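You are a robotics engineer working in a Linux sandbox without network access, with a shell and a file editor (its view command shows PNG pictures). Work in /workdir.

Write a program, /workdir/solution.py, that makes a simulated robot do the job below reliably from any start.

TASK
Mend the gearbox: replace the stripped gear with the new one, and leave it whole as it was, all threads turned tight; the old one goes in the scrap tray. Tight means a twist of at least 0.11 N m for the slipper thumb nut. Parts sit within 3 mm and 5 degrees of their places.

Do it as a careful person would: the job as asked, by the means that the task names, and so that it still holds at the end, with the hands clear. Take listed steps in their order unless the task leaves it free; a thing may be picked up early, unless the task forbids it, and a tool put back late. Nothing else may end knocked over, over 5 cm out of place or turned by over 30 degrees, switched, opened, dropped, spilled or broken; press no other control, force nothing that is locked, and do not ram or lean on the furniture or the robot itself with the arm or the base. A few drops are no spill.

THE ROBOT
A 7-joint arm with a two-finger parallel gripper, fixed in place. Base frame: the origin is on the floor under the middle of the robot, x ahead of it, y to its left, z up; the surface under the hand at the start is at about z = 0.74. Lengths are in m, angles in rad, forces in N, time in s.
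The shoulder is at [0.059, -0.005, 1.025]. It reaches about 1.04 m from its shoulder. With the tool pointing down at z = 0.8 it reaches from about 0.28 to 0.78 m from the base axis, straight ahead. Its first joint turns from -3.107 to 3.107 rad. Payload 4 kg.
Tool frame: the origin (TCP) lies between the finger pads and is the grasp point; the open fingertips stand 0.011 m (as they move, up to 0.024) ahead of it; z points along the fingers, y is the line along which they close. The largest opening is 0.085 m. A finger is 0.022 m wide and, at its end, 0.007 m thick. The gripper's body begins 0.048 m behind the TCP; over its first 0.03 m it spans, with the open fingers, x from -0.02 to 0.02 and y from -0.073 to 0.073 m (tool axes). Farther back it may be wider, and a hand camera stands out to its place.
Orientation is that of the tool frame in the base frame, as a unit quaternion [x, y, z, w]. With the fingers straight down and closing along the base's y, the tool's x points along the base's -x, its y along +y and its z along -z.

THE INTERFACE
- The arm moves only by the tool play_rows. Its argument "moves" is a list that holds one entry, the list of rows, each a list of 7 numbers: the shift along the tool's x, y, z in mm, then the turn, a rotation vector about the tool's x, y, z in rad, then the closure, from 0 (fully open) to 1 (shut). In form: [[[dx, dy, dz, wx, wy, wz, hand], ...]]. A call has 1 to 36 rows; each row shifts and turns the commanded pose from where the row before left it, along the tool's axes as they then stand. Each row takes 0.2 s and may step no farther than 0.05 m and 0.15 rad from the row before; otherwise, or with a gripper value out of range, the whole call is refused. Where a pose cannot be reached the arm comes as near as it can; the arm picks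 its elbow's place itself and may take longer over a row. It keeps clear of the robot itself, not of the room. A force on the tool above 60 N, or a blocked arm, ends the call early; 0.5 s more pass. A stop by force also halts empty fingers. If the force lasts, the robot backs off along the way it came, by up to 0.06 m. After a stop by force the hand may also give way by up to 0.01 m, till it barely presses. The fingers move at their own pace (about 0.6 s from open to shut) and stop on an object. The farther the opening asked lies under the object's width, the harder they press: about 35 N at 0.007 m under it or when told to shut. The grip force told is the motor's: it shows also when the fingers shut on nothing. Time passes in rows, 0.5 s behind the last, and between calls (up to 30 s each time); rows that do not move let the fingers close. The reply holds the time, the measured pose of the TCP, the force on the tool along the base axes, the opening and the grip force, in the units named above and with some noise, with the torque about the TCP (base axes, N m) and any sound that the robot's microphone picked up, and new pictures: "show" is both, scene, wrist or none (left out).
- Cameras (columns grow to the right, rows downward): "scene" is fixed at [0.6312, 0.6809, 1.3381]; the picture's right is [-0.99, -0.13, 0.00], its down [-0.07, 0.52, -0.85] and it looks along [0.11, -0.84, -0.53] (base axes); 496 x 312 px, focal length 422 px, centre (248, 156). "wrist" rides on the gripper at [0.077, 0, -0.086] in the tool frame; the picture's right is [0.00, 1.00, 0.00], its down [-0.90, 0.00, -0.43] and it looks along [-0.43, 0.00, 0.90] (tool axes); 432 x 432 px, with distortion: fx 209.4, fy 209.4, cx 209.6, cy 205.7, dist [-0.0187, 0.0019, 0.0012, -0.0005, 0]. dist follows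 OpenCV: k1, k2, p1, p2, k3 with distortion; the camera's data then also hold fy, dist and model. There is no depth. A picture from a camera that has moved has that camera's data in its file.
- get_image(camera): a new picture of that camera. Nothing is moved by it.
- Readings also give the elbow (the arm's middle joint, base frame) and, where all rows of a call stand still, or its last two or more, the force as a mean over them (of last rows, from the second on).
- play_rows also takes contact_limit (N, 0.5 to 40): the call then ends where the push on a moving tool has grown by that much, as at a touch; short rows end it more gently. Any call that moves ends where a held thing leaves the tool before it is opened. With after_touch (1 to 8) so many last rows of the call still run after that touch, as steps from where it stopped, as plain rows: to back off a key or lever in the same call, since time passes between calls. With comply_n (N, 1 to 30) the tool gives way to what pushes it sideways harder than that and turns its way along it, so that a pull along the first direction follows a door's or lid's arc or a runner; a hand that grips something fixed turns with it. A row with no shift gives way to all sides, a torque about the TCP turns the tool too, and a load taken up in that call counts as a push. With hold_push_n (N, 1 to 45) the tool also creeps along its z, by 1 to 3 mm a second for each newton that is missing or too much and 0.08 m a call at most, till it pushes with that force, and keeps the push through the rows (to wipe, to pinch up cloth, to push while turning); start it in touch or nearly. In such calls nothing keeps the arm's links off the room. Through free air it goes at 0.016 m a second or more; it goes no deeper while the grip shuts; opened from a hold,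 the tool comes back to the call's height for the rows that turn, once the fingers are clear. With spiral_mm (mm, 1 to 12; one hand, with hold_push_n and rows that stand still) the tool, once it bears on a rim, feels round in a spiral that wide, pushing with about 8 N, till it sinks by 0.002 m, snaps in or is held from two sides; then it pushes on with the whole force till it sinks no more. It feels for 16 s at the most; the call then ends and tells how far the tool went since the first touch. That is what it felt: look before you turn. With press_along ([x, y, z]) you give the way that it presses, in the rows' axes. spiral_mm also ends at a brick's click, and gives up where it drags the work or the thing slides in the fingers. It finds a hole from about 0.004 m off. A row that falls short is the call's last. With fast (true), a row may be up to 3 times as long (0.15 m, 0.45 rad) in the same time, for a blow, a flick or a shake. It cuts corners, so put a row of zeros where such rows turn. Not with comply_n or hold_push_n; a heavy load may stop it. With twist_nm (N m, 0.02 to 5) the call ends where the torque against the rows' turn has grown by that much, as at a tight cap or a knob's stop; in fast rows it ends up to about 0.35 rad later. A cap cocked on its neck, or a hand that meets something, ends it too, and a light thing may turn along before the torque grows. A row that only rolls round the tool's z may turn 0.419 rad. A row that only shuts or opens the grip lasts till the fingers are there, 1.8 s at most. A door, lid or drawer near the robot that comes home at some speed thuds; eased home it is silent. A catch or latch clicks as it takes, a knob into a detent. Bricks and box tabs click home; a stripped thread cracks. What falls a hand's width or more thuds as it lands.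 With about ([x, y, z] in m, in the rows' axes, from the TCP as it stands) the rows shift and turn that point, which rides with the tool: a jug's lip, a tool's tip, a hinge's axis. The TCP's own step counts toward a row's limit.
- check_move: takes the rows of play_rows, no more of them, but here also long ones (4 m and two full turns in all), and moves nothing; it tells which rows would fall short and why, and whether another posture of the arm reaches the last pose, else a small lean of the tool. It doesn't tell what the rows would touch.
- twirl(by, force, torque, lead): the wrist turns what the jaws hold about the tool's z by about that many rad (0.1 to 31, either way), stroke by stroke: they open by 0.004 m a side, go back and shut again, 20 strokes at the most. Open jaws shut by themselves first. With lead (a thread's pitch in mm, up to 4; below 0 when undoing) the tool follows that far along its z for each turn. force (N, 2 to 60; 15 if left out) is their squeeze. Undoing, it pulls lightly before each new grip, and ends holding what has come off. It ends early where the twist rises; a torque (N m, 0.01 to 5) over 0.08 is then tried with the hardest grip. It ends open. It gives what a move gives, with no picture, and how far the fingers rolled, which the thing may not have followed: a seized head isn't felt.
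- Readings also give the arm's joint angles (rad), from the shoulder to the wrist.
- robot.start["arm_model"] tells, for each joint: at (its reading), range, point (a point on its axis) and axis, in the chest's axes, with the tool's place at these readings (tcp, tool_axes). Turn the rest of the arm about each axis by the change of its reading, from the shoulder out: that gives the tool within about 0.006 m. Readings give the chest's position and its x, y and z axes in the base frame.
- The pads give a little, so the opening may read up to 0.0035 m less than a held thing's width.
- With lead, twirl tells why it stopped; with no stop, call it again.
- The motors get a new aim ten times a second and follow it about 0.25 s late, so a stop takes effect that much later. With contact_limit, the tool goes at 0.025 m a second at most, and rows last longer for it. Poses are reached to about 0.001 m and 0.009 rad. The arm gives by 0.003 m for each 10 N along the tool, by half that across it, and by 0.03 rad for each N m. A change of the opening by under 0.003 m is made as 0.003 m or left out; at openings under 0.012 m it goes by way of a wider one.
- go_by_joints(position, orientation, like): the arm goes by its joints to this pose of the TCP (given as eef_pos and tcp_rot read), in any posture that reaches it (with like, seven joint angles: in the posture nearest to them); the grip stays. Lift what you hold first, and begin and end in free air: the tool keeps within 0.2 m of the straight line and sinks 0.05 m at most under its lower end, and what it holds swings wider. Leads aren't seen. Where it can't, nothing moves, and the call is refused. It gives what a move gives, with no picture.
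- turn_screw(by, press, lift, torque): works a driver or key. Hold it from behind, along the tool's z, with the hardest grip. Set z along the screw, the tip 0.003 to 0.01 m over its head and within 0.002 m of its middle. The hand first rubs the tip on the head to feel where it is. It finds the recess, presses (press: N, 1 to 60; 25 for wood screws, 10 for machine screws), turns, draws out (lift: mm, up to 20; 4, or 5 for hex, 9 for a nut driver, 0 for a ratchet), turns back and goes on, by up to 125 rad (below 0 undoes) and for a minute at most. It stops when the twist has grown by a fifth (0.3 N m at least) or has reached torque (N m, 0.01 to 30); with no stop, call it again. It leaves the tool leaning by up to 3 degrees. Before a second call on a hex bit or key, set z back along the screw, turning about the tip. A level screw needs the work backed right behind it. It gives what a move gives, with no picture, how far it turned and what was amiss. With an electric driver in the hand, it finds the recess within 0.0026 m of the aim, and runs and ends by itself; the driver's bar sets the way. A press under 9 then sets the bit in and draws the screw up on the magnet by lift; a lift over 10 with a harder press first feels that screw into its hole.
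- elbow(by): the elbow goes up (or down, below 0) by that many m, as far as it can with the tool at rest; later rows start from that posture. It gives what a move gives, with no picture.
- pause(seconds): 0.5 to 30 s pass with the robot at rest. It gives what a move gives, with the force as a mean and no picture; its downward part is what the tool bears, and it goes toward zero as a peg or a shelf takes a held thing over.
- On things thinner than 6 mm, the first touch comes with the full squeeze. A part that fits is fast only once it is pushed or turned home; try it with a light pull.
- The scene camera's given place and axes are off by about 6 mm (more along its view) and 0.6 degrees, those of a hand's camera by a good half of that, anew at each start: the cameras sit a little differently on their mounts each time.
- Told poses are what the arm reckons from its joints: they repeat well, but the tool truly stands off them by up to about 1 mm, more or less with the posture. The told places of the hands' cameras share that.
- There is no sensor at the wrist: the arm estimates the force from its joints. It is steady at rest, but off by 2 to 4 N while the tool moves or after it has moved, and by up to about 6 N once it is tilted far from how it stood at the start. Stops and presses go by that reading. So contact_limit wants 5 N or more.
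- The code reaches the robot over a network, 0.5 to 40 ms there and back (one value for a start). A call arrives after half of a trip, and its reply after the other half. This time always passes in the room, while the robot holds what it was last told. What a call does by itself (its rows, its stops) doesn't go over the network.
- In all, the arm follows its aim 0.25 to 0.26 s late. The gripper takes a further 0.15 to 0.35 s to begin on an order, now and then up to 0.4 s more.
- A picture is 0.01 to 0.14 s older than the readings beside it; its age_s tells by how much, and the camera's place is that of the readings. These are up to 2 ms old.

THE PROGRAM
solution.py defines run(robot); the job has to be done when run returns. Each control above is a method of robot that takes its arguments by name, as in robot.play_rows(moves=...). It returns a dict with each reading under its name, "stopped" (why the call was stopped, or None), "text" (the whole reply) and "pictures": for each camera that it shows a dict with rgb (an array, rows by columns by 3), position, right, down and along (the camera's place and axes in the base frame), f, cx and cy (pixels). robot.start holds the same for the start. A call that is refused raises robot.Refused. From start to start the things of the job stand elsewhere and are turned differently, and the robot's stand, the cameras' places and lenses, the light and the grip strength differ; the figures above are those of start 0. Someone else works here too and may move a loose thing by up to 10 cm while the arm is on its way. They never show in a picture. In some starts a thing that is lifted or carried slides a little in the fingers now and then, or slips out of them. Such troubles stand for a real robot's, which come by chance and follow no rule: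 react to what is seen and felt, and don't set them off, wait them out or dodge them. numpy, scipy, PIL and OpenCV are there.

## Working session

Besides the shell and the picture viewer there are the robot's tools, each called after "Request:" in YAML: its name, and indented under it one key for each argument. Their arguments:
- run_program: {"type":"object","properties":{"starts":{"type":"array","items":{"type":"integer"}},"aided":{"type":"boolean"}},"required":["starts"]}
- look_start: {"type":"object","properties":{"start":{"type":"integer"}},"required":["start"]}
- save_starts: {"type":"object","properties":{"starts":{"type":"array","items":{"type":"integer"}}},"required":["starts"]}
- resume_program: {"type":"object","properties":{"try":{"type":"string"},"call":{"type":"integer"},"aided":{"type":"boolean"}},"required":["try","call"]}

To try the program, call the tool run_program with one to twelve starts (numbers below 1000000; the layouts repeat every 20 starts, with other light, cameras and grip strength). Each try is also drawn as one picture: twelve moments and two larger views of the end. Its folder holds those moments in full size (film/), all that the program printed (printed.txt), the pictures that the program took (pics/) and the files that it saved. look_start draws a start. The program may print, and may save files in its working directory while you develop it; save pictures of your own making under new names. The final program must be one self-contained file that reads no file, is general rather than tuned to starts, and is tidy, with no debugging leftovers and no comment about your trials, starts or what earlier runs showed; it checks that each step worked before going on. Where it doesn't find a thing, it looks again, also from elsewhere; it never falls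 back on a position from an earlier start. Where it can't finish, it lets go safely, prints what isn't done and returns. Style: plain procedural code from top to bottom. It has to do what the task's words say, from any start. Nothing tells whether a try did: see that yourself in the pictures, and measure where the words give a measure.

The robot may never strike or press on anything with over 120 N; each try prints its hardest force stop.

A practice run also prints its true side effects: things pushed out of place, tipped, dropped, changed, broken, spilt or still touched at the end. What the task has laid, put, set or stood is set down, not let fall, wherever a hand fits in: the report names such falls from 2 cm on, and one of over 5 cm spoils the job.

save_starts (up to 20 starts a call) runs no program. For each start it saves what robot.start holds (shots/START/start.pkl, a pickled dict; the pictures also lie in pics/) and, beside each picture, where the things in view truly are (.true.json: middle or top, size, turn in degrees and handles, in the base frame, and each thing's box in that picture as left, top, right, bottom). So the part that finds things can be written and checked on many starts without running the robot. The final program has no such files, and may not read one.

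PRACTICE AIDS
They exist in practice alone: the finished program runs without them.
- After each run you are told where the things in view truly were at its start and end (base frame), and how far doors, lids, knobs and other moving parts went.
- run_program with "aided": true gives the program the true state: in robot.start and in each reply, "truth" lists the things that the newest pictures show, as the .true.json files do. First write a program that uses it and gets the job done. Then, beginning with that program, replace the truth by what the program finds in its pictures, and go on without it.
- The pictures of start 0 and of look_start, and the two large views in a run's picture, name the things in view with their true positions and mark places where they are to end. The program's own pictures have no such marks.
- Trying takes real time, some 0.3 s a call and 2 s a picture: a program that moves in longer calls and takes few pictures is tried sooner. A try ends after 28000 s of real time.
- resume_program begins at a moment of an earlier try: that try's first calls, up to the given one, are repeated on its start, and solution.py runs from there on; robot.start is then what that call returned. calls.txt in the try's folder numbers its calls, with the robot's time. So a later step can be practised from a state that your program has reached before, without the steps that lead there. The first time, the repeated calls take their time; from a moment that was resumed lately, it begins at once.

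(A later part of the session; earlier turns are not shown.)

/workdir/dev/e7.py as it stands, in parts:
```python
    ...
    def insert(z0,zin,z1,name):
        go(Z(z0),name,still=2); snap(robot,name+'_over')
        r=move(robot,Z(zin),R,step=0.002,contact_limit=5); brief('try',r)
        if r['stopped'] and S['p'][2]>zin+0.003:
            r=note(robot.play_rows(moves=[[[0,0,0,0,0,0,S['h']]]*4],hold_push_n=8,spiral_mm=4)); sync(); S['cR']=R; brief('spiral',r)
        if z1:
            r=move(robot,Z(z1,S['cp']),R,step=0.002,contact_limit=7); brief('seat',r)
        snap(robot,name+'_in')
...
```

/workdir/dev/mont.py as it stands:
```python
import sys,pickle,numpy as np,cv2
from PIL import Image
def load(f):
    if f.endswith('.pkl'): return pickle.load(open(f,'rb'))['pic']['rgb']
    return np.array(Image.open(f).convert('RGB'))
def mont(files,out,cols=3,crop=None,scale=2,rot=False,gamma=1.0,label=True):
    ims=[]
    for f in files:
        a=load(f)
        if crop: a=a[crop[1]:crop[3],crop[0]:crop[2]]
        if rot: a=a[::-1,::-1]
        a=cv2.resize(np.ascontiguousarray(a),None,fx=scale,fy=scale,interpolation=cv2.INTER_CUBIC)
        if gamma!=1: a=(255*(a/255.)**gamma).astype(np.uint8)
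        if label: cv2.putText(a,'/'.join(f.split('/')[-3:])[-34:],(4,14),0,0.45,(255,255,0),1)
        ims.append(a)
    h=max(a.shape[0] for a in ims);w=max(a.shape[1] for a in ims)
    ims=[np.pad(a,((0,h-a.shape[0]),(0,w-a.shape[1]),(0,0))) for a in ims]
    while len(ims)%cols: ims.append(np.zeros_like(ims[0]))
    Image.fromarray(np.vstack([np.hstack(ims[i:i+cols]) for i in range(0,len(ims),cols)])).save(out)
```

```bash
cd /workdir && ls runs/010_start4 && cat runs/010_start4/log.txt | cut -c1-260 | head -120
```

```text
000_over.pkl
001_overscene.pkl
002_cal.pkl
003_cal.pkl
004_cal.pkl
005_cal.pkl
006_cal.pkl
007_cal.pkl
008_cal.pkl
009_cal.pkl
010_shut.pkl
011_cover_gripped.pkl
012_cover_up.pkl
013_cover_held.pkl
014_cover_park.pkl
015_stack.pkl
016_nut_off.pkl
017_nut_up.pkl
018_nut_held.pkl
019_nut_park.pkl
020_spring_on.pkl
021_spring_gripped.pkl
022_spring_up.pkl
023_spring_held.pkl
024_spring_park.pkl
025_plate_on.pkl
026_plate_gripped.pkl
027_plate_up.pkl
028_plate_held.pkl
029_plate_park.pkl
030_old_on.pkl
031_old_gripped.pkl
032_old_up.pkl
033_tray.pkl
034_trayscene.pkl
035_old_held.pkl
036_old_park.pkl
037_bare.pkl
038_new_far.pkl
039_new_near.pkl
040_new_open.pkl
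041_new_gripped.pkl
042_new_lifted.pkl
043_new_over.pkl
044_new_in.pkl
045_new_done.pkl
046_plate_far.pkl
047_plate_near.pkl
048_plate_open.pkl
049_plate_gripped.pkl
050_plate_lifted.pkl
051_plate_over.pkl
052_plate_in.pkl
053_plate_done.pkl
054_spring_far.pkl
055_spring_near.pkl
056_spring_open.pkl
057_spring_gripped.pkl
058_spring_lifted.pkl
059_spring_over.pkl
060_spring_in.pkl
061_spring_done.pkl
062_nut_far.pkl
063_nut_near.pkl
064_nut_open.pkl
065_nut_gripped.pkl
066_nut_lifted.pkl
067_nut_over.pkl
068_nut_in.pkl
069_nut_done.pkl
070_cover_far.pkl
071_cover_near.pkl
072_cover_open.pkl
073_cover_gripped.pkl
074_cover_lifted.pkl
075_cover_over.pkl
076_cover_done.pkl
calls.txt
film
film.png
log.txt
pics
printed.txt
solution.py
       over new gear [0.725, 0.155, 0.761] -90.0 0 rel [ 225.2  155.  -339.7]
       over slipper plate [0.74, 0.0, 0.823] -90.0 0 rel [ 240.2    0.  -277.7]
       over slipper thumb nut [0.74, 0.0, 0.847] -90.0 0 rel [ 240.2    0.  -253.7]
       over gear cover [0.74, -0.008, 0.828] -90.0 0 rel [ 240.2   -8.  -272.7]
       over stripped gear [0.74, 0.0, 0.815] -90.0 0 rel [ 240.2    0.  -285.7]
       cal scrap tray [0.73, -0.185, 0.754] -90.0 0 rel [ -10.1 -185.  -226.7]
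       cal slipper spring [0.74, 0.0, 0.835] -90.0 0 rel [ -0.1  -0.1 -55.5]
touch t 32.7 p [0.7406, 0.0004, 0.8796] e [0.6 0.4 0. ] [-0. -3. -3.] F [-0.4, 0.1, 0.2] T [0.12, -0.06, 0.18] o 0.0 g 28.5 ["stopped in row 12: the force on the tool changed by as much as was asked; the commanded pose now lies on the row's line, as far along 
grip t 38.2 p [0.7402, 0.0003, 0.8611] e [0.2 0.3 0.1] [-1. -1. -3.] F [-0.2, -0.6, 0.5] T [0.07, -0.07, 0.14] o 0.0268 g 38.9 
!!cover t 40.5 p [0.7404, 0.0004, 0.9247] e [ 0.4  0.4 -0.3] [-1. -1. -3.] F [-1.8, -0.2, -1.1] T [-0.02, -0.26, -0.06] o 0.0268 g 39.2 ['heard: pop']
       cover_up gear cover [0.74, -0.008, 0.892] -90.0 0 rel [ -0.4  -8.4 -32.7]
       cover_held gear cover [0.579, 0.122, 0.787] -90.0 0 rel [ -0.7  -8.2 -32.9]
dn t 47.1 p [0.5803, 0.1304, 0.8001] e [0.3 0.4 0. ] [-0. -3. -3.] F [-1.2, -0.6, -0.3] T [0.03, -0.23, 0.1] o 0.0268 g 38.8 ["stopped in row 13: the force on the tool changed by as much as was asked; the commanded pose now lies on the row's line, as far along
       cover_park gear cover [0.58, 0.122, 0.767] -90.0 0 rel [  0.   -8.2 -77.8]
twirl t 118.8 p [0.7407, -0.0004, 0.8686] e [ 0.7 -0.4  1.1] [   -0.   -16. -1751.] F [0.4, 0.9, -1.5] T [-0.11, -0.17, 0.0] o 0.0299 g 0.0 ['fingers rolled: -13.963', 'strokes: 5']
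twirl t 187.9 p [0.7398, -0.0005, 0.8701] e [-0.2 -0.5  2.6] [   11.    -5. -1751.] F [-1.2, 0.2, -0.1] T [0.04, -0.32, 0.11] o 0.0308 g 0.1 ['fingers rolled: -12.566', 'strokes: 5']
twirl t 255.0 p [0.7398, -0.0004, 0.8763] e [-0.2 -0.4  8.8] [   11.     8. -1761.] F [-0.2, -0.8, 0.4] T [0.16, -0.12, 0.05] o 0.02 g 39.1 ['fingers rolled: -12.566', 'strokes: 5', 'stopped: it has come off its thread and is still held']
       nut_off slipper thumb nut [0.74, 0.0, 0.856] -13.0 1 rel [  0.2   0.4 -20.3]
       nut_up slipper thumb nut [0.74, 0.001, 0.905] 88.0 1 rel [  0.4   1.3 -20.1]
       nut_held slipper thumb nut [0.581, 0.031, 0.765] 88.0 1 rel [  0.2   1.2 -19.9]
dn t 277.6 p [0.5801, 0.0296, 0.765] e [ 0.1 -0.4  0. ] [ 1. -1.  0.] F [-0.9, -0.2, 1.4] T [0.0, -0.18, 0.14] o 0.02 g 38.5 ["stopped in row 13: the force on the tool changed by as much as was asked; the commanded pose now lies on the row's line, as far along
       nut_park slipper thumb nut [0.58, 0.031, 0.745] 87.0 0 rel [ -0.1   0.4 -65.1]
grip t 290.4 p [0.7403, 0.0003, 0.8559] e [ 0.3  0.3 -0.1] [0. 0. 1.] F [-2.3, -0.8, 2.7] T [0.07, -0.46, 0.18] o 0.0121 g 25.0 
       spring_up slipper spring [0.74, -0.001, 0.905] -90.0 0 rel [ -0.1  -0.5 -20.6]
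       spring_held slipper spring [0.58, -0.04, 0.766] -90.0 0 rel [ -0.2   0.1 -20.6]
dn t 299.4 p [0.5793, -0.0397, 0.7668] e [-0.7  0.3  0. ] [0. 3. 1.] F [-0.3, 0.1, 1.1] T [-0.03, -0.05, 0.18] o 0.0121 g 24.7 ["stopped in row 14: the force on the tool changed by as much as was asked; the commanded pose now lies on the row's line, as far alo
       spring_park slipper spring [0.58, -0.041, 0.746] -90.0 0 rel [  0.   -1.5 -65.5]
grip t 312.1 p [0.7404, 0.0001, 0.8468] e [ 0.4  0.1 -0.2] [0. 3. 3.] F [-1.9, 0.0, 1.4] T [0.14, -0.27, 0.11] o 0.0161 g 38.6 
       plate_gripped slipper plate [0.74, 0.0, 0.824] -90.0 0 rel [ -0.4  -0.1 -22.8]
       plate_up slipper plate [0.74, 0.0, 0.902] -90.0 0 rel [  0.    0.4 -22.8]
       plate_held slipper plate [0.58, -0.111, 0.767] -90.0 0 rel [  0.   -0.5 -21.8]
dn t 321.3 p [0.5802, -0.1097, 0.7674] e [0.2 0.3 0. ] [0. 3. 1.] F [-1.6, -0.6, 0.0] T [0.15, -0.24, 0.26] o 0.0161 g 38.9 ["stopped in row 14: the force on the tool changed by as much as was asked; the commanded pose now lies on the row's line, as far along 
       plate_park slipper plate [0.58, -0.11, 0.745] -90.0 0 rel [ -0.3   0.1 -69.4]
grip t 334.8 p [0.7398, 0.0002, 0.8327] e [-0.2  0.2  0.2] [0. 3. 1.] F [-1.0, -0.6, 1.1] T [0.06, -0.33, 0.15] o 0.0431 g 38.4 
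       old_gripped stripped gear [0.74, 0.0, 0.815] -90.0 1 rel [  0.2  -0.2 -17.7]
       old_up stripped gear [0.74, 0.0, 0.907] -90.0 1 rel [ -0.1   0.2 -17.5]
       tray stripped gear [0.73, -0.185, 0.907] -90.0 1 rel [  0.1   0.  -17.7]
       old_held stripped gear [0.73, -0.185, 0.782] -90.0 1 rel [  0.2  -0.2 -17.7]
dn t 346.5 p [0.7303, -0.1849, 0.7663] e [0.3 0.1 0. ] [0. 3. 3.] F [-0.4, 0.4, 2.2] T [0.02, -0.11, 0.2] o 0.0431 g 39.1 ["stopped in row 20: the force on the tool changed by as much as was asked; the commanded pose now lies on the row's line, as far along as
       old_park stripped gear [0.73, -0.185, 0.747] -90.0 0 rel [   0.4   -0.1 -178.5]
       old_park scrap tray [0.729, -0.185, 0.754] -90.0 0 rel [  -0.6   -0.1 -171.5]
grip t 362.2 p [0.7248, 0.1556, 0.7796] e [-0.2  0.6  0.1] [-1.  1.  3.] F [-1.5, 1.1, 0.4] T [-0.18, -0.34, 0.25] o 0.0431 g 38.9 
       new_gripped new gear [0.725, 0.155, 0.762] -90.0 1 rel [  0.2  -0.6 -17.6]
       new_lifted new gear [0.724, 0.155, 0.802] -90.0 1 rel [ -0.4  -0.2 -17.4]
       new_over new gear [0.74, -0.001, 0.864] -90.0 1 rel [  0.1  -0.8 -18.4]
try t 370.9 p [0.7401, 0.0, 0.8623] e [0.1 0.  0.3] [-1.  1.  3.] F [-1.1, -0.5, 0.6] T [0.08, -0.21, 0.24] o 0.0431 g 38.6 
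seat t 375.4 p [0.7405, 0.0003, 0.8331] e [0.5 0.3 0. ] [-1.  1.  3.] F [0.0, -0.1, 1.8] T [0.06, -0.06, 0.14] o 0.0431 g 38.4 ["stopped in row 18: the force on the tool changed by as much as was asked; the commanded pose now lies on the row's line, as far alo
       new_in new gear [0.74, 0.0, 0.815] -90.0 1 rel [ -0.5  -0.3 -18.1]
       new_done new gear [0.74, 0.0, 0.815] -90.0 0 rel [  0.4  -0.4 -74.6]
grip t 390.4 p [0.5803, -0.1099, 0.7689] e [ 0.3  0.1 -0.1] [-1.  1.  3.] F [0.6, -0.7, 0.6] T [0.08, -0.01, 0.13] o 0.0161 g 39.2 
       plate_gripped slipper plate [0.58, -0.11, 0.746] -90.0 0 rel [ -0.3  -0.1 -22.9]
       plate_lifted slipper plate [0.579, -0.11, 0.786] -90.0 0 rel [ -0.6   0.1 -23. ]
       plate_over slipper plate [0.74, 0.0, 0.864] -90.0 0 rel [ -0.1   0.2 -24. ]
try t 399.1 p [0.7401, -0.0002, 0.8689] e [ 0.1 -0.2 -0.1] [-1.  1.  3.] F [-1.8, -0.9, 0.4] T [0.31, -0.36, 0.14] o 0.0161 g 39.0 
seat t 402.8 p [0.7399, -0.0002, 0.8469] e [-0.1 -0.2  0. ] [-1.  1.  1.] F [0.0, -0.7, 1.1] T [0.13, 0.01, 0.07] o 0.0161 g 39.0 ["stopped in row 15: the force on the tool changed by as much as was asked; the commanded pose now lies on the row's line, as far 
       plate_in slipper plate [0.74, 0.0, 0.824] -90.0 0 rel [  0.1   0.2 -22.9]
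       plate_done slipper plate [0.74, 0.0, 0.823] -90.0 0 rel [ -0.1  -0.1 -67.1]
grip t 417.9 p [0.5799, -0.0405, 0.7665] e [-0.1  0.5 -0.5] [-1.  1.  1.] F [0.0, -0.4, 1.5] T [0.12, 0.0, 0.15] o 0.0121 g 25.8 
       spring_gripped slipper spring [0.58, -0.041, 0.747] -90.0 0 rel [  0.1  -0.5 -19.5]
       spring_lifted slipper spring [0.58, -0.041, 0.788] -90.0 0 rel [ -0.1   0.2 -19.3]
       spring_over slipper spring [0.739, 0.0, 0.866] -90.0 0 rel [ -0.7   0.2 -19.7]
try t 426.4 p [0.7404, 0.0002, 0.8674] e [0.4 0.2 0.4] [-1.  1.  1.] F [-0.6, -0.1, 0.4] T [0.01, -0.22, 0.28] o 0.0121 g 24.8 
seat t 429.1 p [0.7405, 0.0001, 0.8551] e [0.5 0.1 0. ] [-1.  1.  1.] F [-0.2, 0.8, 1.4] T [-0.15, -0.12, 0.13] o 0.0121 g 25.7 ["stopped in row 9: the force on the tool changed by as much as was asked; the commanded pose now lies on the row's line, as far alo
       spring_in slipper spring [0.74, 0.0, 0.835] -90.0 0 rel [ -0.5  -0.1 -20.1]
grip t 443.4 p [0.5797, 0.0307, 0.7655] e [-0.3 -0.3 -0.5] [-1.  1.  3.] F [-0.2, 0.3, 0.6] T [-0.03, -0.25, 0.07] o 0.02 g 39.1 
       nut_gripped slipper thumb nut [0.579, 0.031, 0.746] 87.0 2 rel [ -0.7   0.3 -19.5]
       nut_lifted slipper thumb nut [0.58, 0.031, 0.786] 87.0 2 rel [  0.    0.2 -19.9]
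       nut_over slipper thumb nut [0.74, 0.0, 0.865] 71.0 1 rel [  0.1   0.1 -20.2]
try t 451.7 p [0.7403, -0.0005, 0.8718] e [ 0.3 -0.5  1.8] [-1.  1.  3.] F [-0.7, -0.6, 3.2] T [0.12, -0.13, 0.12] o 0.0196 g 38.6 
       nut_in slipper thumb nut [0.74, 0.0, 0.852] 71.0 0 rel [ -0.3   0.5 -19.8]
twirl t 511.6 p [0.7403, -0.0008, 0.8708] e [ 0.3 -0.8  0.8] [   12.     3. -1403.] F [-0.3, -0.5, 1.1] T [0.13, -0.11, 0.15] o 0.0297 g 0.0 ['fingers rolled: 13.963', 'strokes: 5']
twirl t 583.9 p [0.7401, -0.0006, 0.8693] e [ 0.1 -0.6 -0.7] [   15.   -12. -1415.] F [-0.8, -0.8, 0.2] T [0.04, -0.1, 0.16] o 0.0297 g 0.1 ['fingers rolled: 15.708', 'strokes: 6']
twirl t 635.7 p [0.7394, -0.0001, 0.8686] e [-0.6 -0.1 -1.4] [ -1. -24. 442.] F [-1.4, -1.0, 0.2] T [0.15, -0.3, 0.05] o 0.0297 g 0.0 ['fingers rolled: 8.308', 'strokes: 5', 'stopped: the twist at the wrist rose to the torque asked for']
       nut_done slipper thumb nut [0.74, 0.0, 0.847] 41.0 0 rel [ -0.1   0.4 -43.2]
grip t 651.0 p [0.5798, 0.1298, 0.8003] e [-0.2  0.   0.3] [-1. -4.  1.] F [-0.5, 0.2, 1.9] T [0.05, -0.2, 0.16] o 0.0244 g 38.7 
       cover_gripped gear cover [0.579, 0.122, 0.767] -90.0 0 rel [ -0.8  -7.8 -33.3]
       cover_lifted gear cover [0.58, 0.122, 0.807] -90.0 0 rel [  0.1  -8.1 -33.4]
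       cover_over gear cover [0.74, -0.007, 0.892] -90.0 0 rel [  0.2  -7.5 -33. ]
seat t 664.9 p [0.74, 0.0003, 0.8627] e [0.  0.3 0. ] [-1. -1.  0.] F [-0.3, -1.8, 2.2] T [0.31, -0.04, 0.08] o 0.0268 g 39.4 ["stopped in row 36: the force on the tool changed by as much as was asked; the commanded pose now lies on the row's line, as far alon
push t 667.4 p [0.7403, -0.0001, 0.8616] e [0. 0. 0.] [0. 0. 0.] F [-11.0, -1.1, 28.2] T [0.17, 0.25, 0.06] o 0.0268 g 38.9 ['heard: snap']
       cover_done gear cover [0.74, -0.008, 0.828] -90.0 0 rel [  0.1  -7.6 -62. ]
```

```bash
cd /workdir && python -c "
import sys,glob; sys.path.insert(0,'dev')
from mont import *
fs=sorted(glob.glob('runs/010_start4/0*.pkl'))
mont(fs[:12],'m1.png',cols=4,scale=1)
"
```

```text
(no output)
```

View /workdir/m1.png

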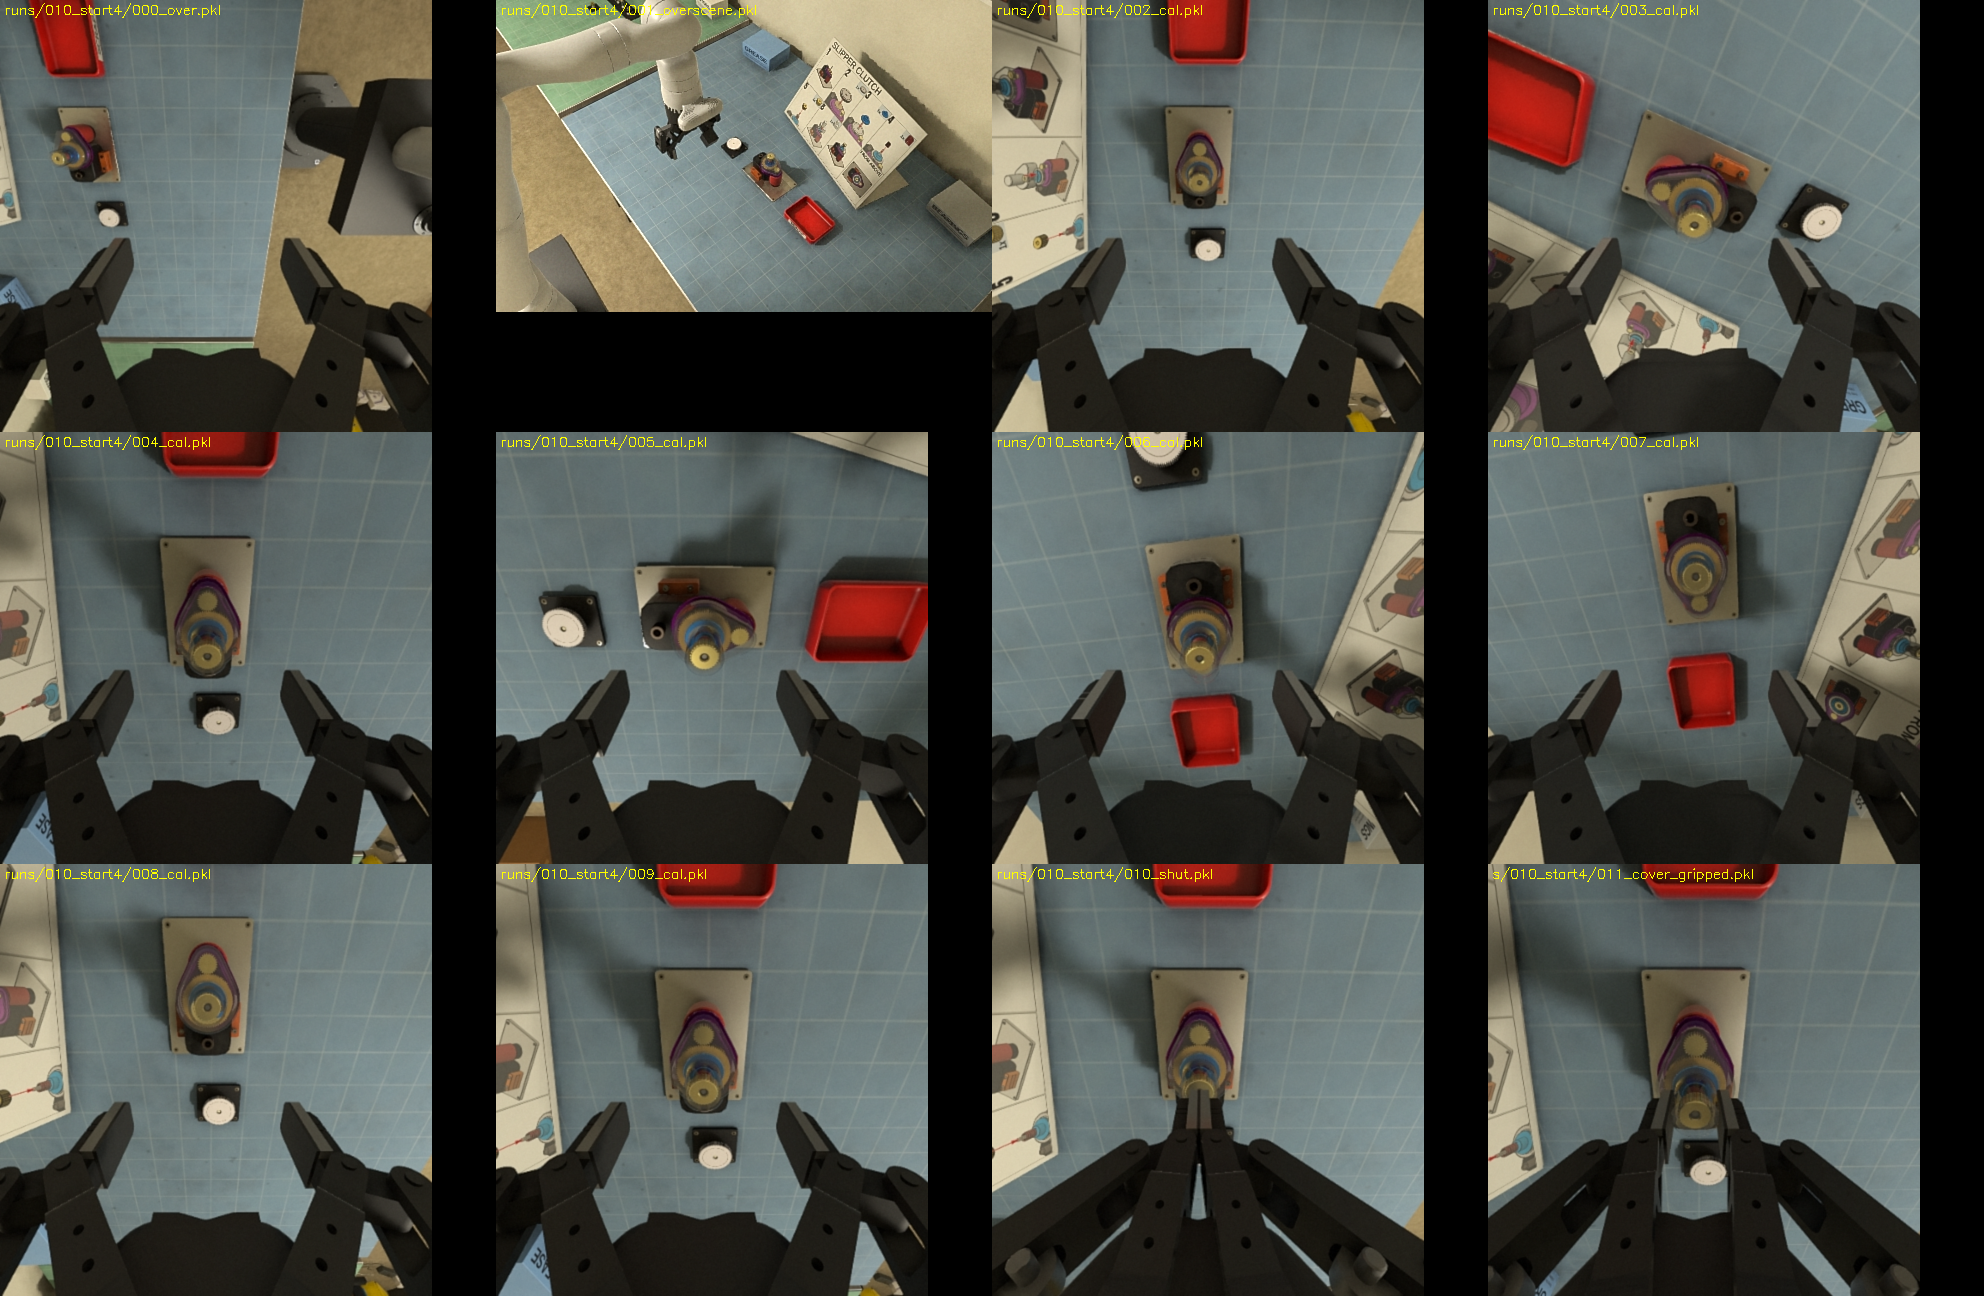

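```bash
cd /workdir && python -c "
import sys,glob; sys.path.insert(0,'dev')
from mont import *
fs=sorted(glob.glob('runs/010_start4/0*.pkl'))
mont(fs[11:39],'m1.png',cols=7,scale=2,crop=(140,130,280,300))
mont(fs[39:],'m2.png',cols=8,scale=1.75,crop=(140,130,280,300))
"
```

```text
(no output)
```

View /workdir/m1.png

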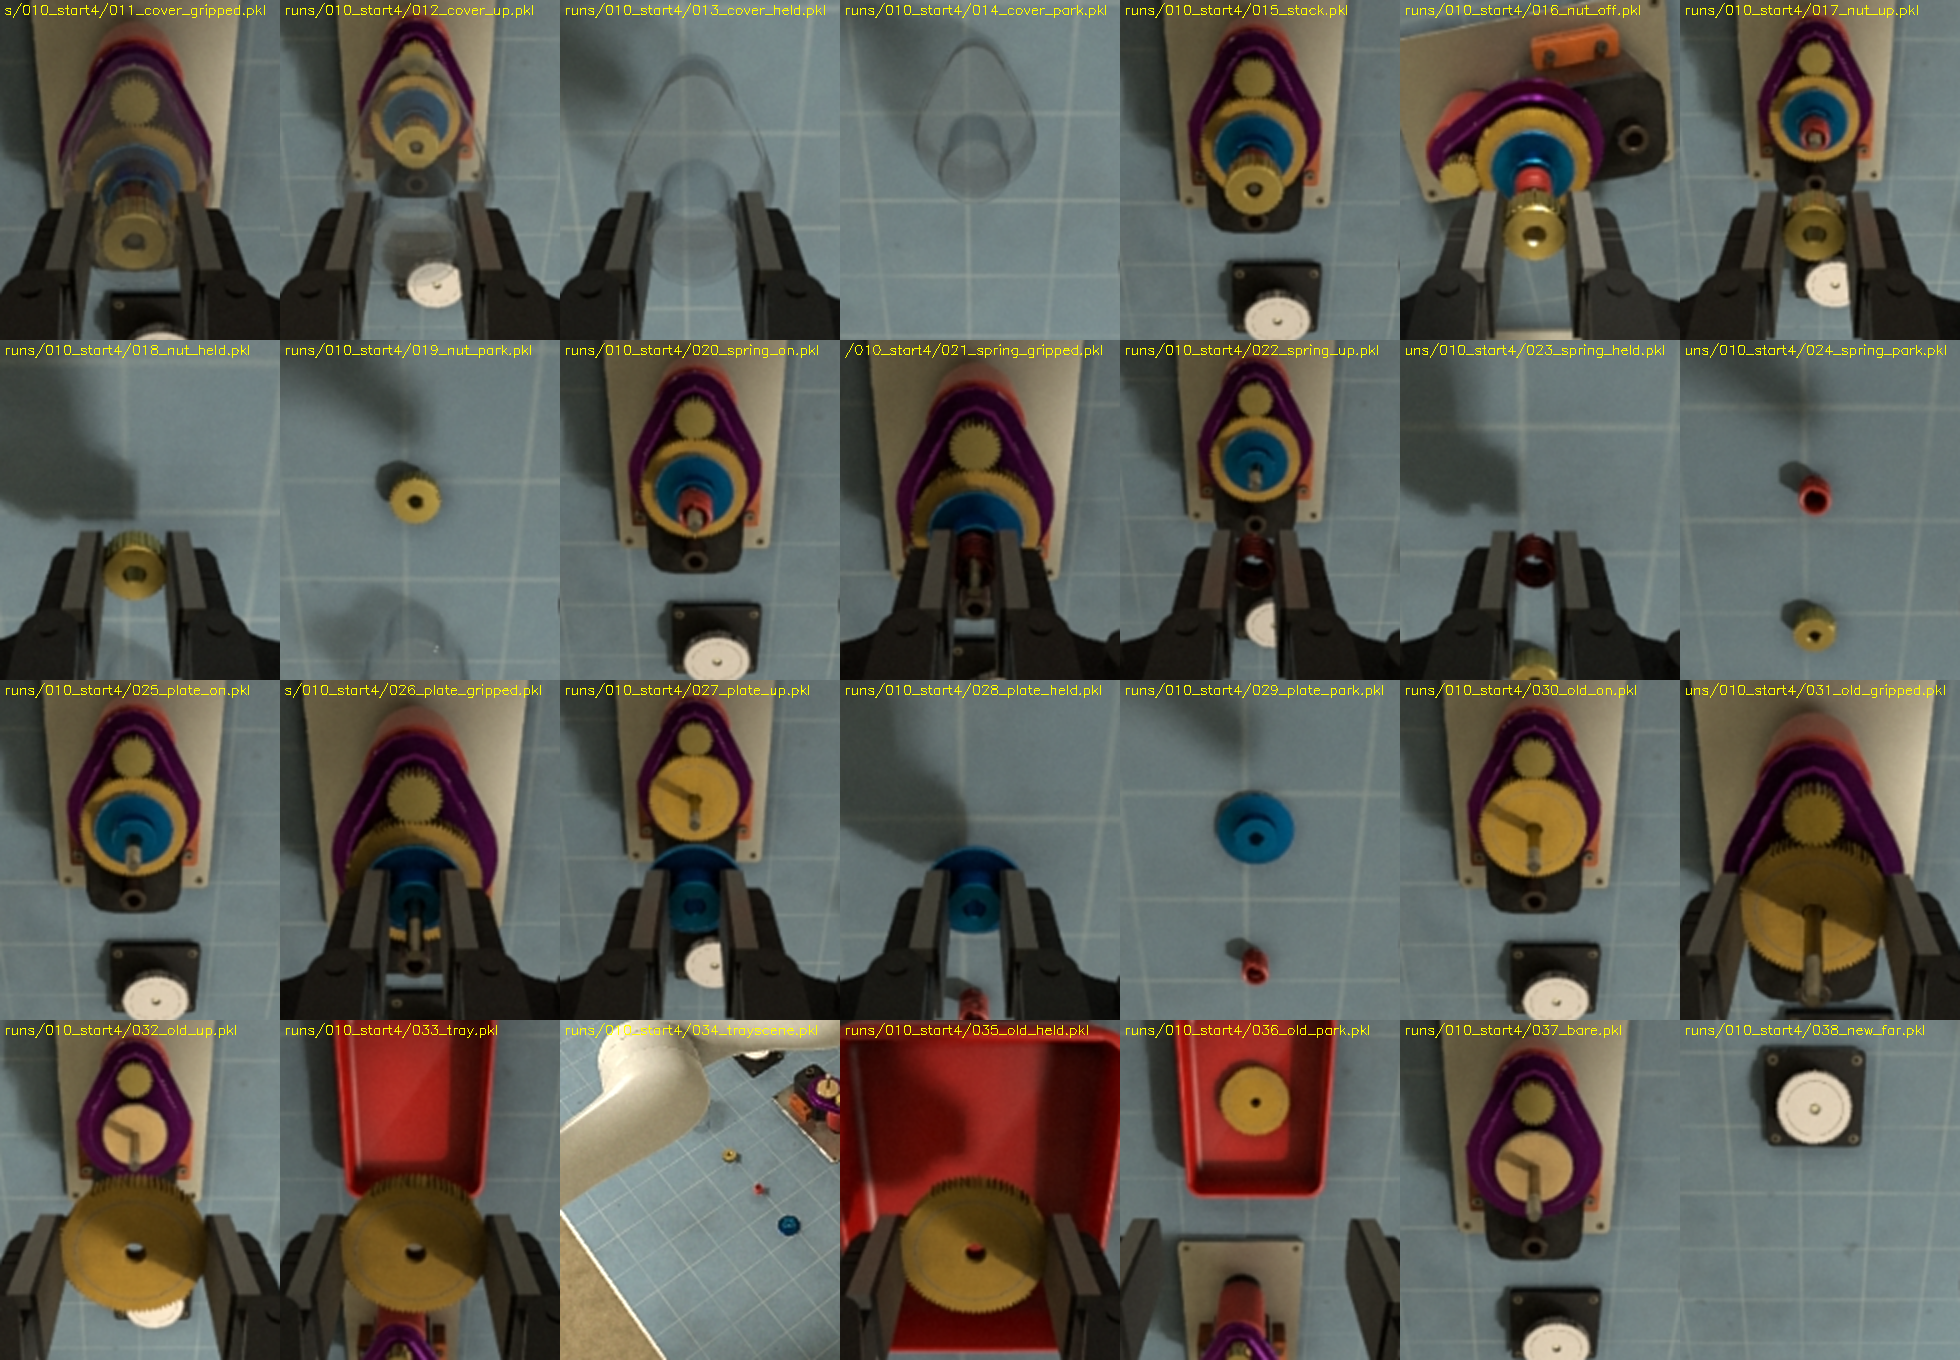

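View /workdir/m2.png

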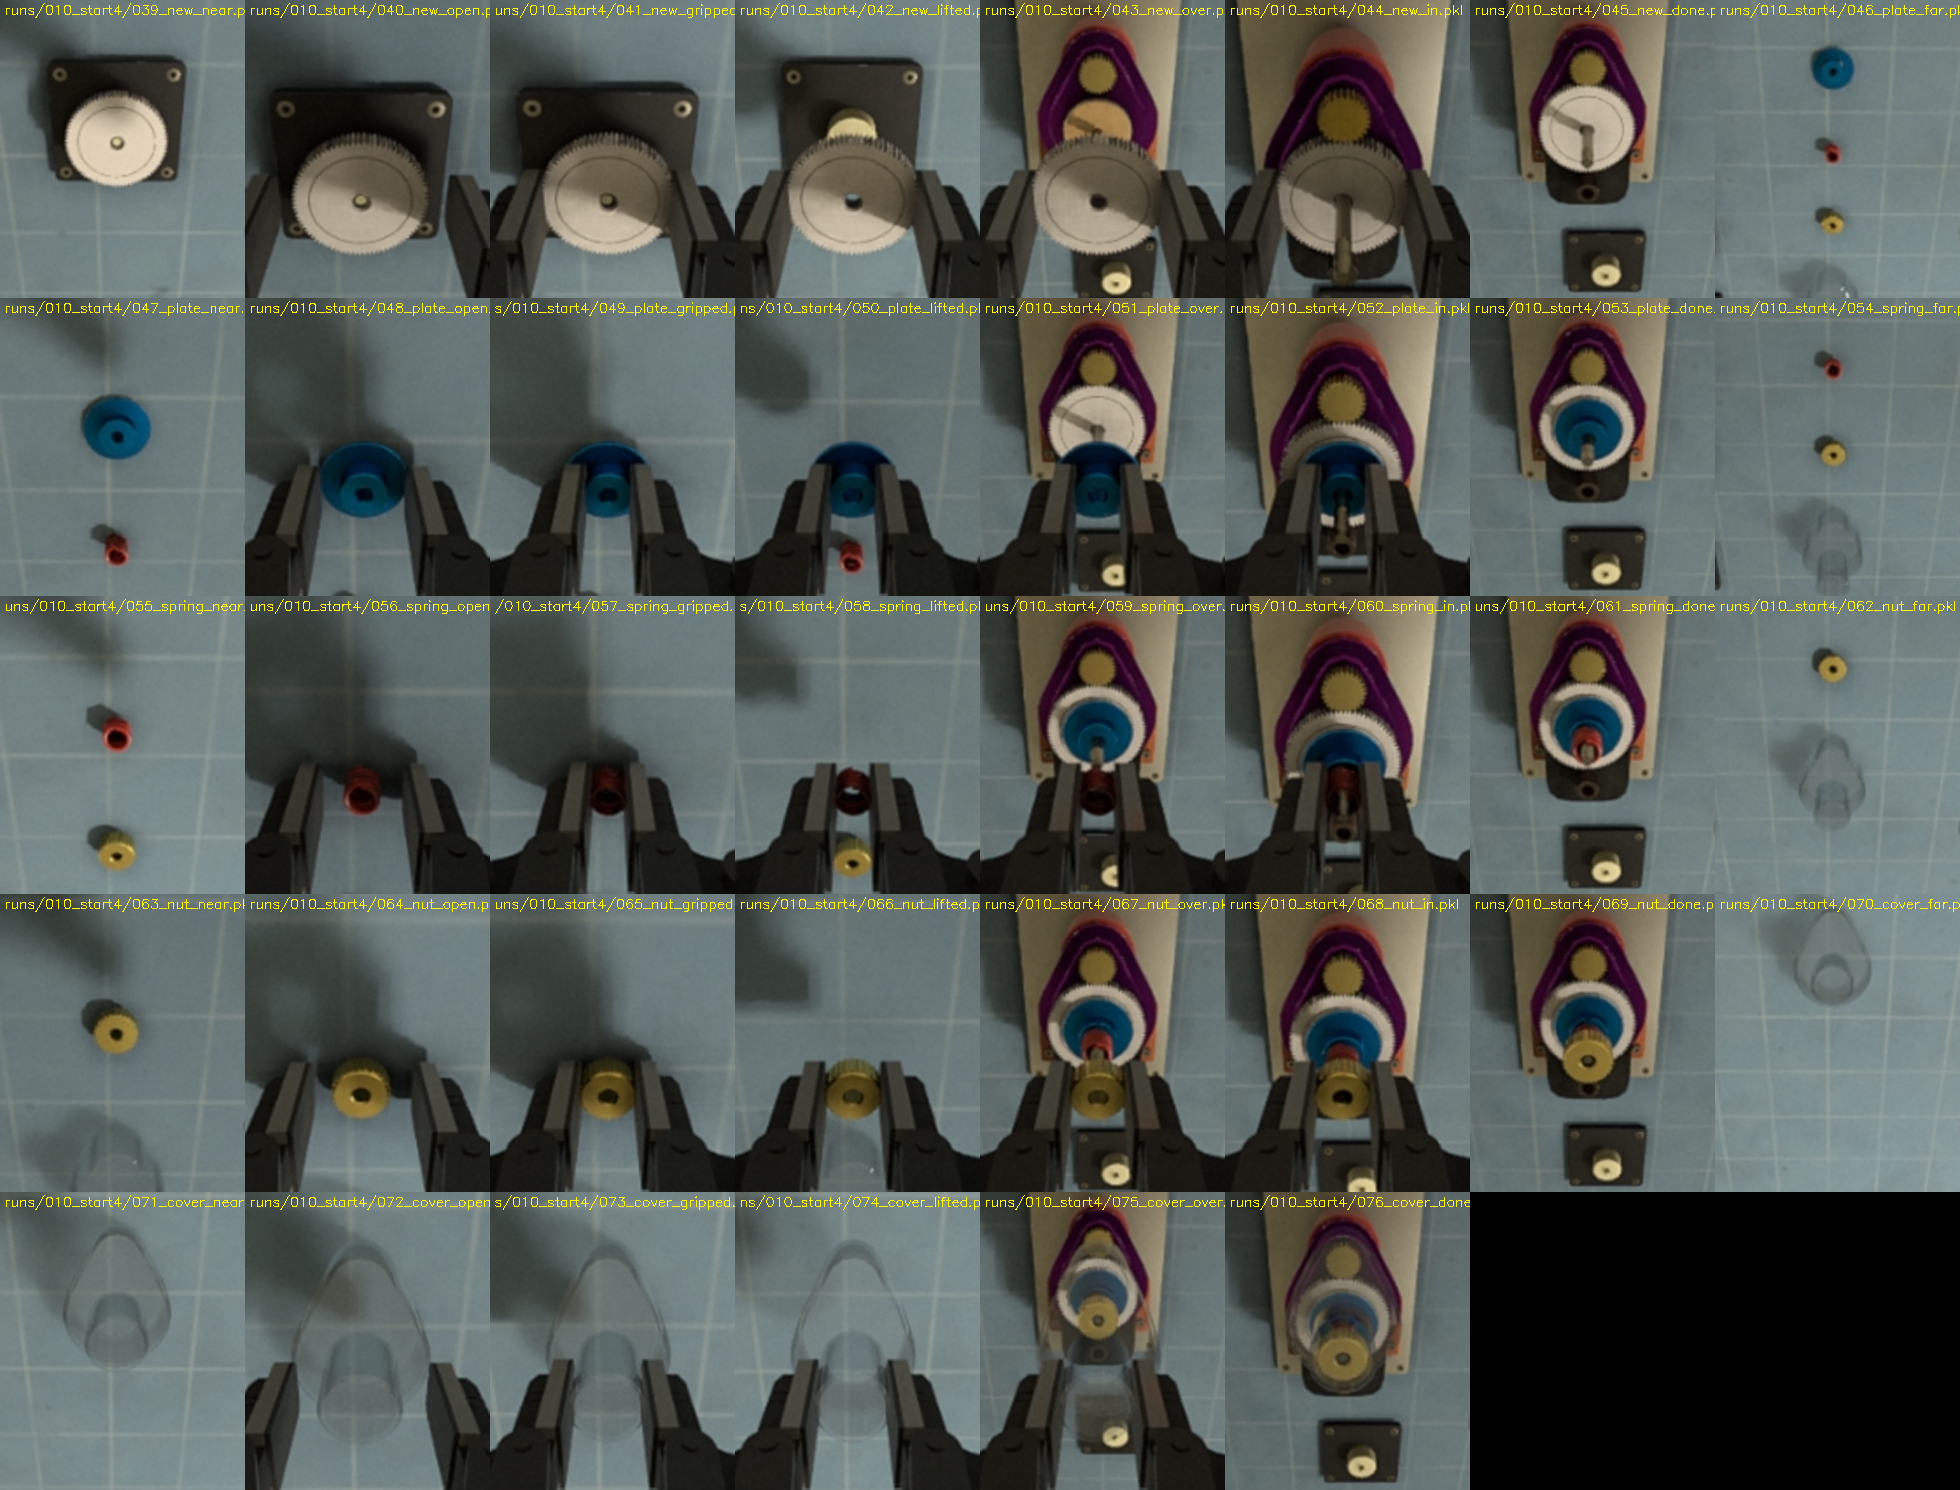

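```bash
cd /workdir && python -c "
import sys,glob; sys.path.insert(0,'dev')
from mont import *
fs=[]
for s in (4,6,7,9,11,12):
    for t in ('plate_open','plate_lifted','nut_open','old_gripped'):
        fs+=glob.glob('runs/010_start%d/*_%s.pkl'%(s,t))
mont(fs,'m1.png',cols=8,scale=4,crop=(178,210,238,300),gamma=0.6,label=False)
"
```

```text
(no output)
```

View /workdir/m1.png

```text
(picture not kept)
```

```bash
cd /workdir && ls shots/0 shots/0/pics; cat shots/0/pics/*scene*.true.json | head -150; python -c "
import pickle
d=pickle.load(open('runs/010_start4/004_cal.pkl','rb'))
print({k:(v if k!='rgb' else v.shape) for k,v in d['pic'].items()}); print(d['p'],d['R'],d['q'])
s=pickle.load(open('shots/0/start.pkl','rb')); print(s.keys()); print(s['arm_model']); print(s['text'])
"
```

```text
shots/0:
pics
start.pkl

shots/0/pics:
000_scene.json
000_scene.png
000_scene.true.json
000_wrist.json
000_wrist.png
000_wrist.true.json
{"time_s": 0.0, "things": [{"name": "new gear", "centre": [0.725, 0.155, 0.761], "size": [0.043, 0.043, 0.006], "yaw": -90.0, "tilt": 0, "foot_top_z": [0.758, 0.764], "box": [225, 266, 250, 287]}, {"name": "slipper plate", "centre": [0.74, 0.0, 0.823], "size": [0.032, 0.032, 0.011], "yaw": -90.0, "tilt": 0, "foot_top_z": [0.818, 0.829], "box": [234, 193, 250, 204]}, {"name": "slipper thumb nut", "centre": [0.74, 0.0, 0.847], "size": [0.02, 0.02, 0.01], "yaw": -90.0, "tilt": 0, "foot_top_z": [0.842, 0.852], "box": [237, 183, 247, 192]}, {"name": "gear cover", "centre": [0.74, -0.008, 0.828], "size": [0.069, 0.054, 0.054], "yaw": -90.0, "tilt": 0, "foot_top_z": [0.801, 0.856], "box": [229, 182, 255, 213]}, {"name": "stripped gear", "centre": [0.74, 0.0, 0.815], "size": [0.043, 0.043, 0.006], "yaw": -90.0, "tilt": 0, "foot_top_z": [0.811, 0.818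], "box": [231, 193, 253, 208]}, {"name": "scrap tray", "top": [0.73, -0.185, 0.744], "size": [0.11, 0.08], "yaw": -90.0}, {"name": "scrap tray", "centre": [0.73, -0.185, 0.754], "size": [0.12, 0.09, 0.028], "yaw": -90.0, "tilt": 0, "foot_top_z": [0.74, 0.768], "box": [237, 157, 278, 194]}]}{'position': array([ 0.7403, -0.0767,  0.9763]), 'right': array([-1.0e+00,  1.6e-03, -6.0e-04]), 'down': array([0.0012, 0.9035, 0.4286]), 'along': array([ 0.0013,  0.4286, -0.9035]), 'f': 209.4, 'cx': 209.6, 'cy': 205.7, 'fy': 209.4, 'dist': array([-0.0187,  0.0019,  0.0012, -0.0005,  0.    ]), 'model': 'radial', 'age_s': 0.036, 'rgb': (432, 432, 3)}
[7.401e-01 2.000e-04 8.901e-01] [[-0.00282785 -0.999995   -0.00141642]
 [-0.999995    0.00282985 -0.00141242]
 [ 0.00141642  0.00141242 -0.999998  ]] [-0.002, 1.061, -0.003, 0.606, 0.003, 1.475, -1.573]
dict_keys(['stopped', 'text', 'time_s', 'eef_pos', 'tcp_rot', 'contact_force', 'ft_torque', 'opening', 'grasp_force', 'joint angles', 'elbow', 'chest position', 'chest axes', 'pictures', 'arm_model'])
{'at': [-0.26965, 0.46688, 0.5243, 1.28526, -0.23021, 1.44583, -2.36894], 'range': [[-3.05433, 3.05433], [-2.19911, 2.19911], [-3.05433, 3.05433], [0.03491, 2.53073], [-3.05433, 3.05433], [-2.04204, 2.04204], [-3.05433, 3.05433]], 'point': [[0.06, 0.0, -0.1284], [0.0586, -0.0052, 0.0], [0.1481, -0.0366, 0.1879], [0.2436, -0.0572, 0.3743], [0.3957, -0.1974, 0.3473], [0.4709, -0.2708, 0.3344], [0.4714, -0.2708, 0.1669]], 'axis': [[0.0, 0.0, 1.0], [0.2664, 0.9639, 0.0], [-0.4339, 0.1199, -0.893], [0.6615, 0.7153, -0.2254], [-0.7091, 0.6944, 0.1224], [0.6997, 0.7144, 0.0011], [-0.0024, 0.0009, 1.0]], 'slides': [False, False, False, False, False, False, False], 'tcp': [0.4718, -0.271, 0.0249], 'tool_axes': [[-1.0, 0.0023, -0.0024], [0.0023, 1.0, -0.0009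], [0.0024, -0.0009, -1.0]]}
time_s: 0.0
eef_pos: [0.4717, -0.271, 1.0496]
tcp_rot: [0.001, 1.0, 0.0, 0.001]
contact_force: [0.0, 0.0, 0.0]
ft_torque: [0.0, 0.0, 0.0]
opening: 0.0853
grasp_force: 0.1
joint angles: [-0.271, 0.468, 0.524, 1.285, -0.23, 1.445, -2.368]
elbow: [0.244, -0.0569, 1.3989]
chest position: [-0.0001, 0.0002, 1.0246]
chest axes: [[1.0, -0.0002, 0.0], [0.0002, 1.0, 0.0], [0.0, 0.0, 1.0]]
```

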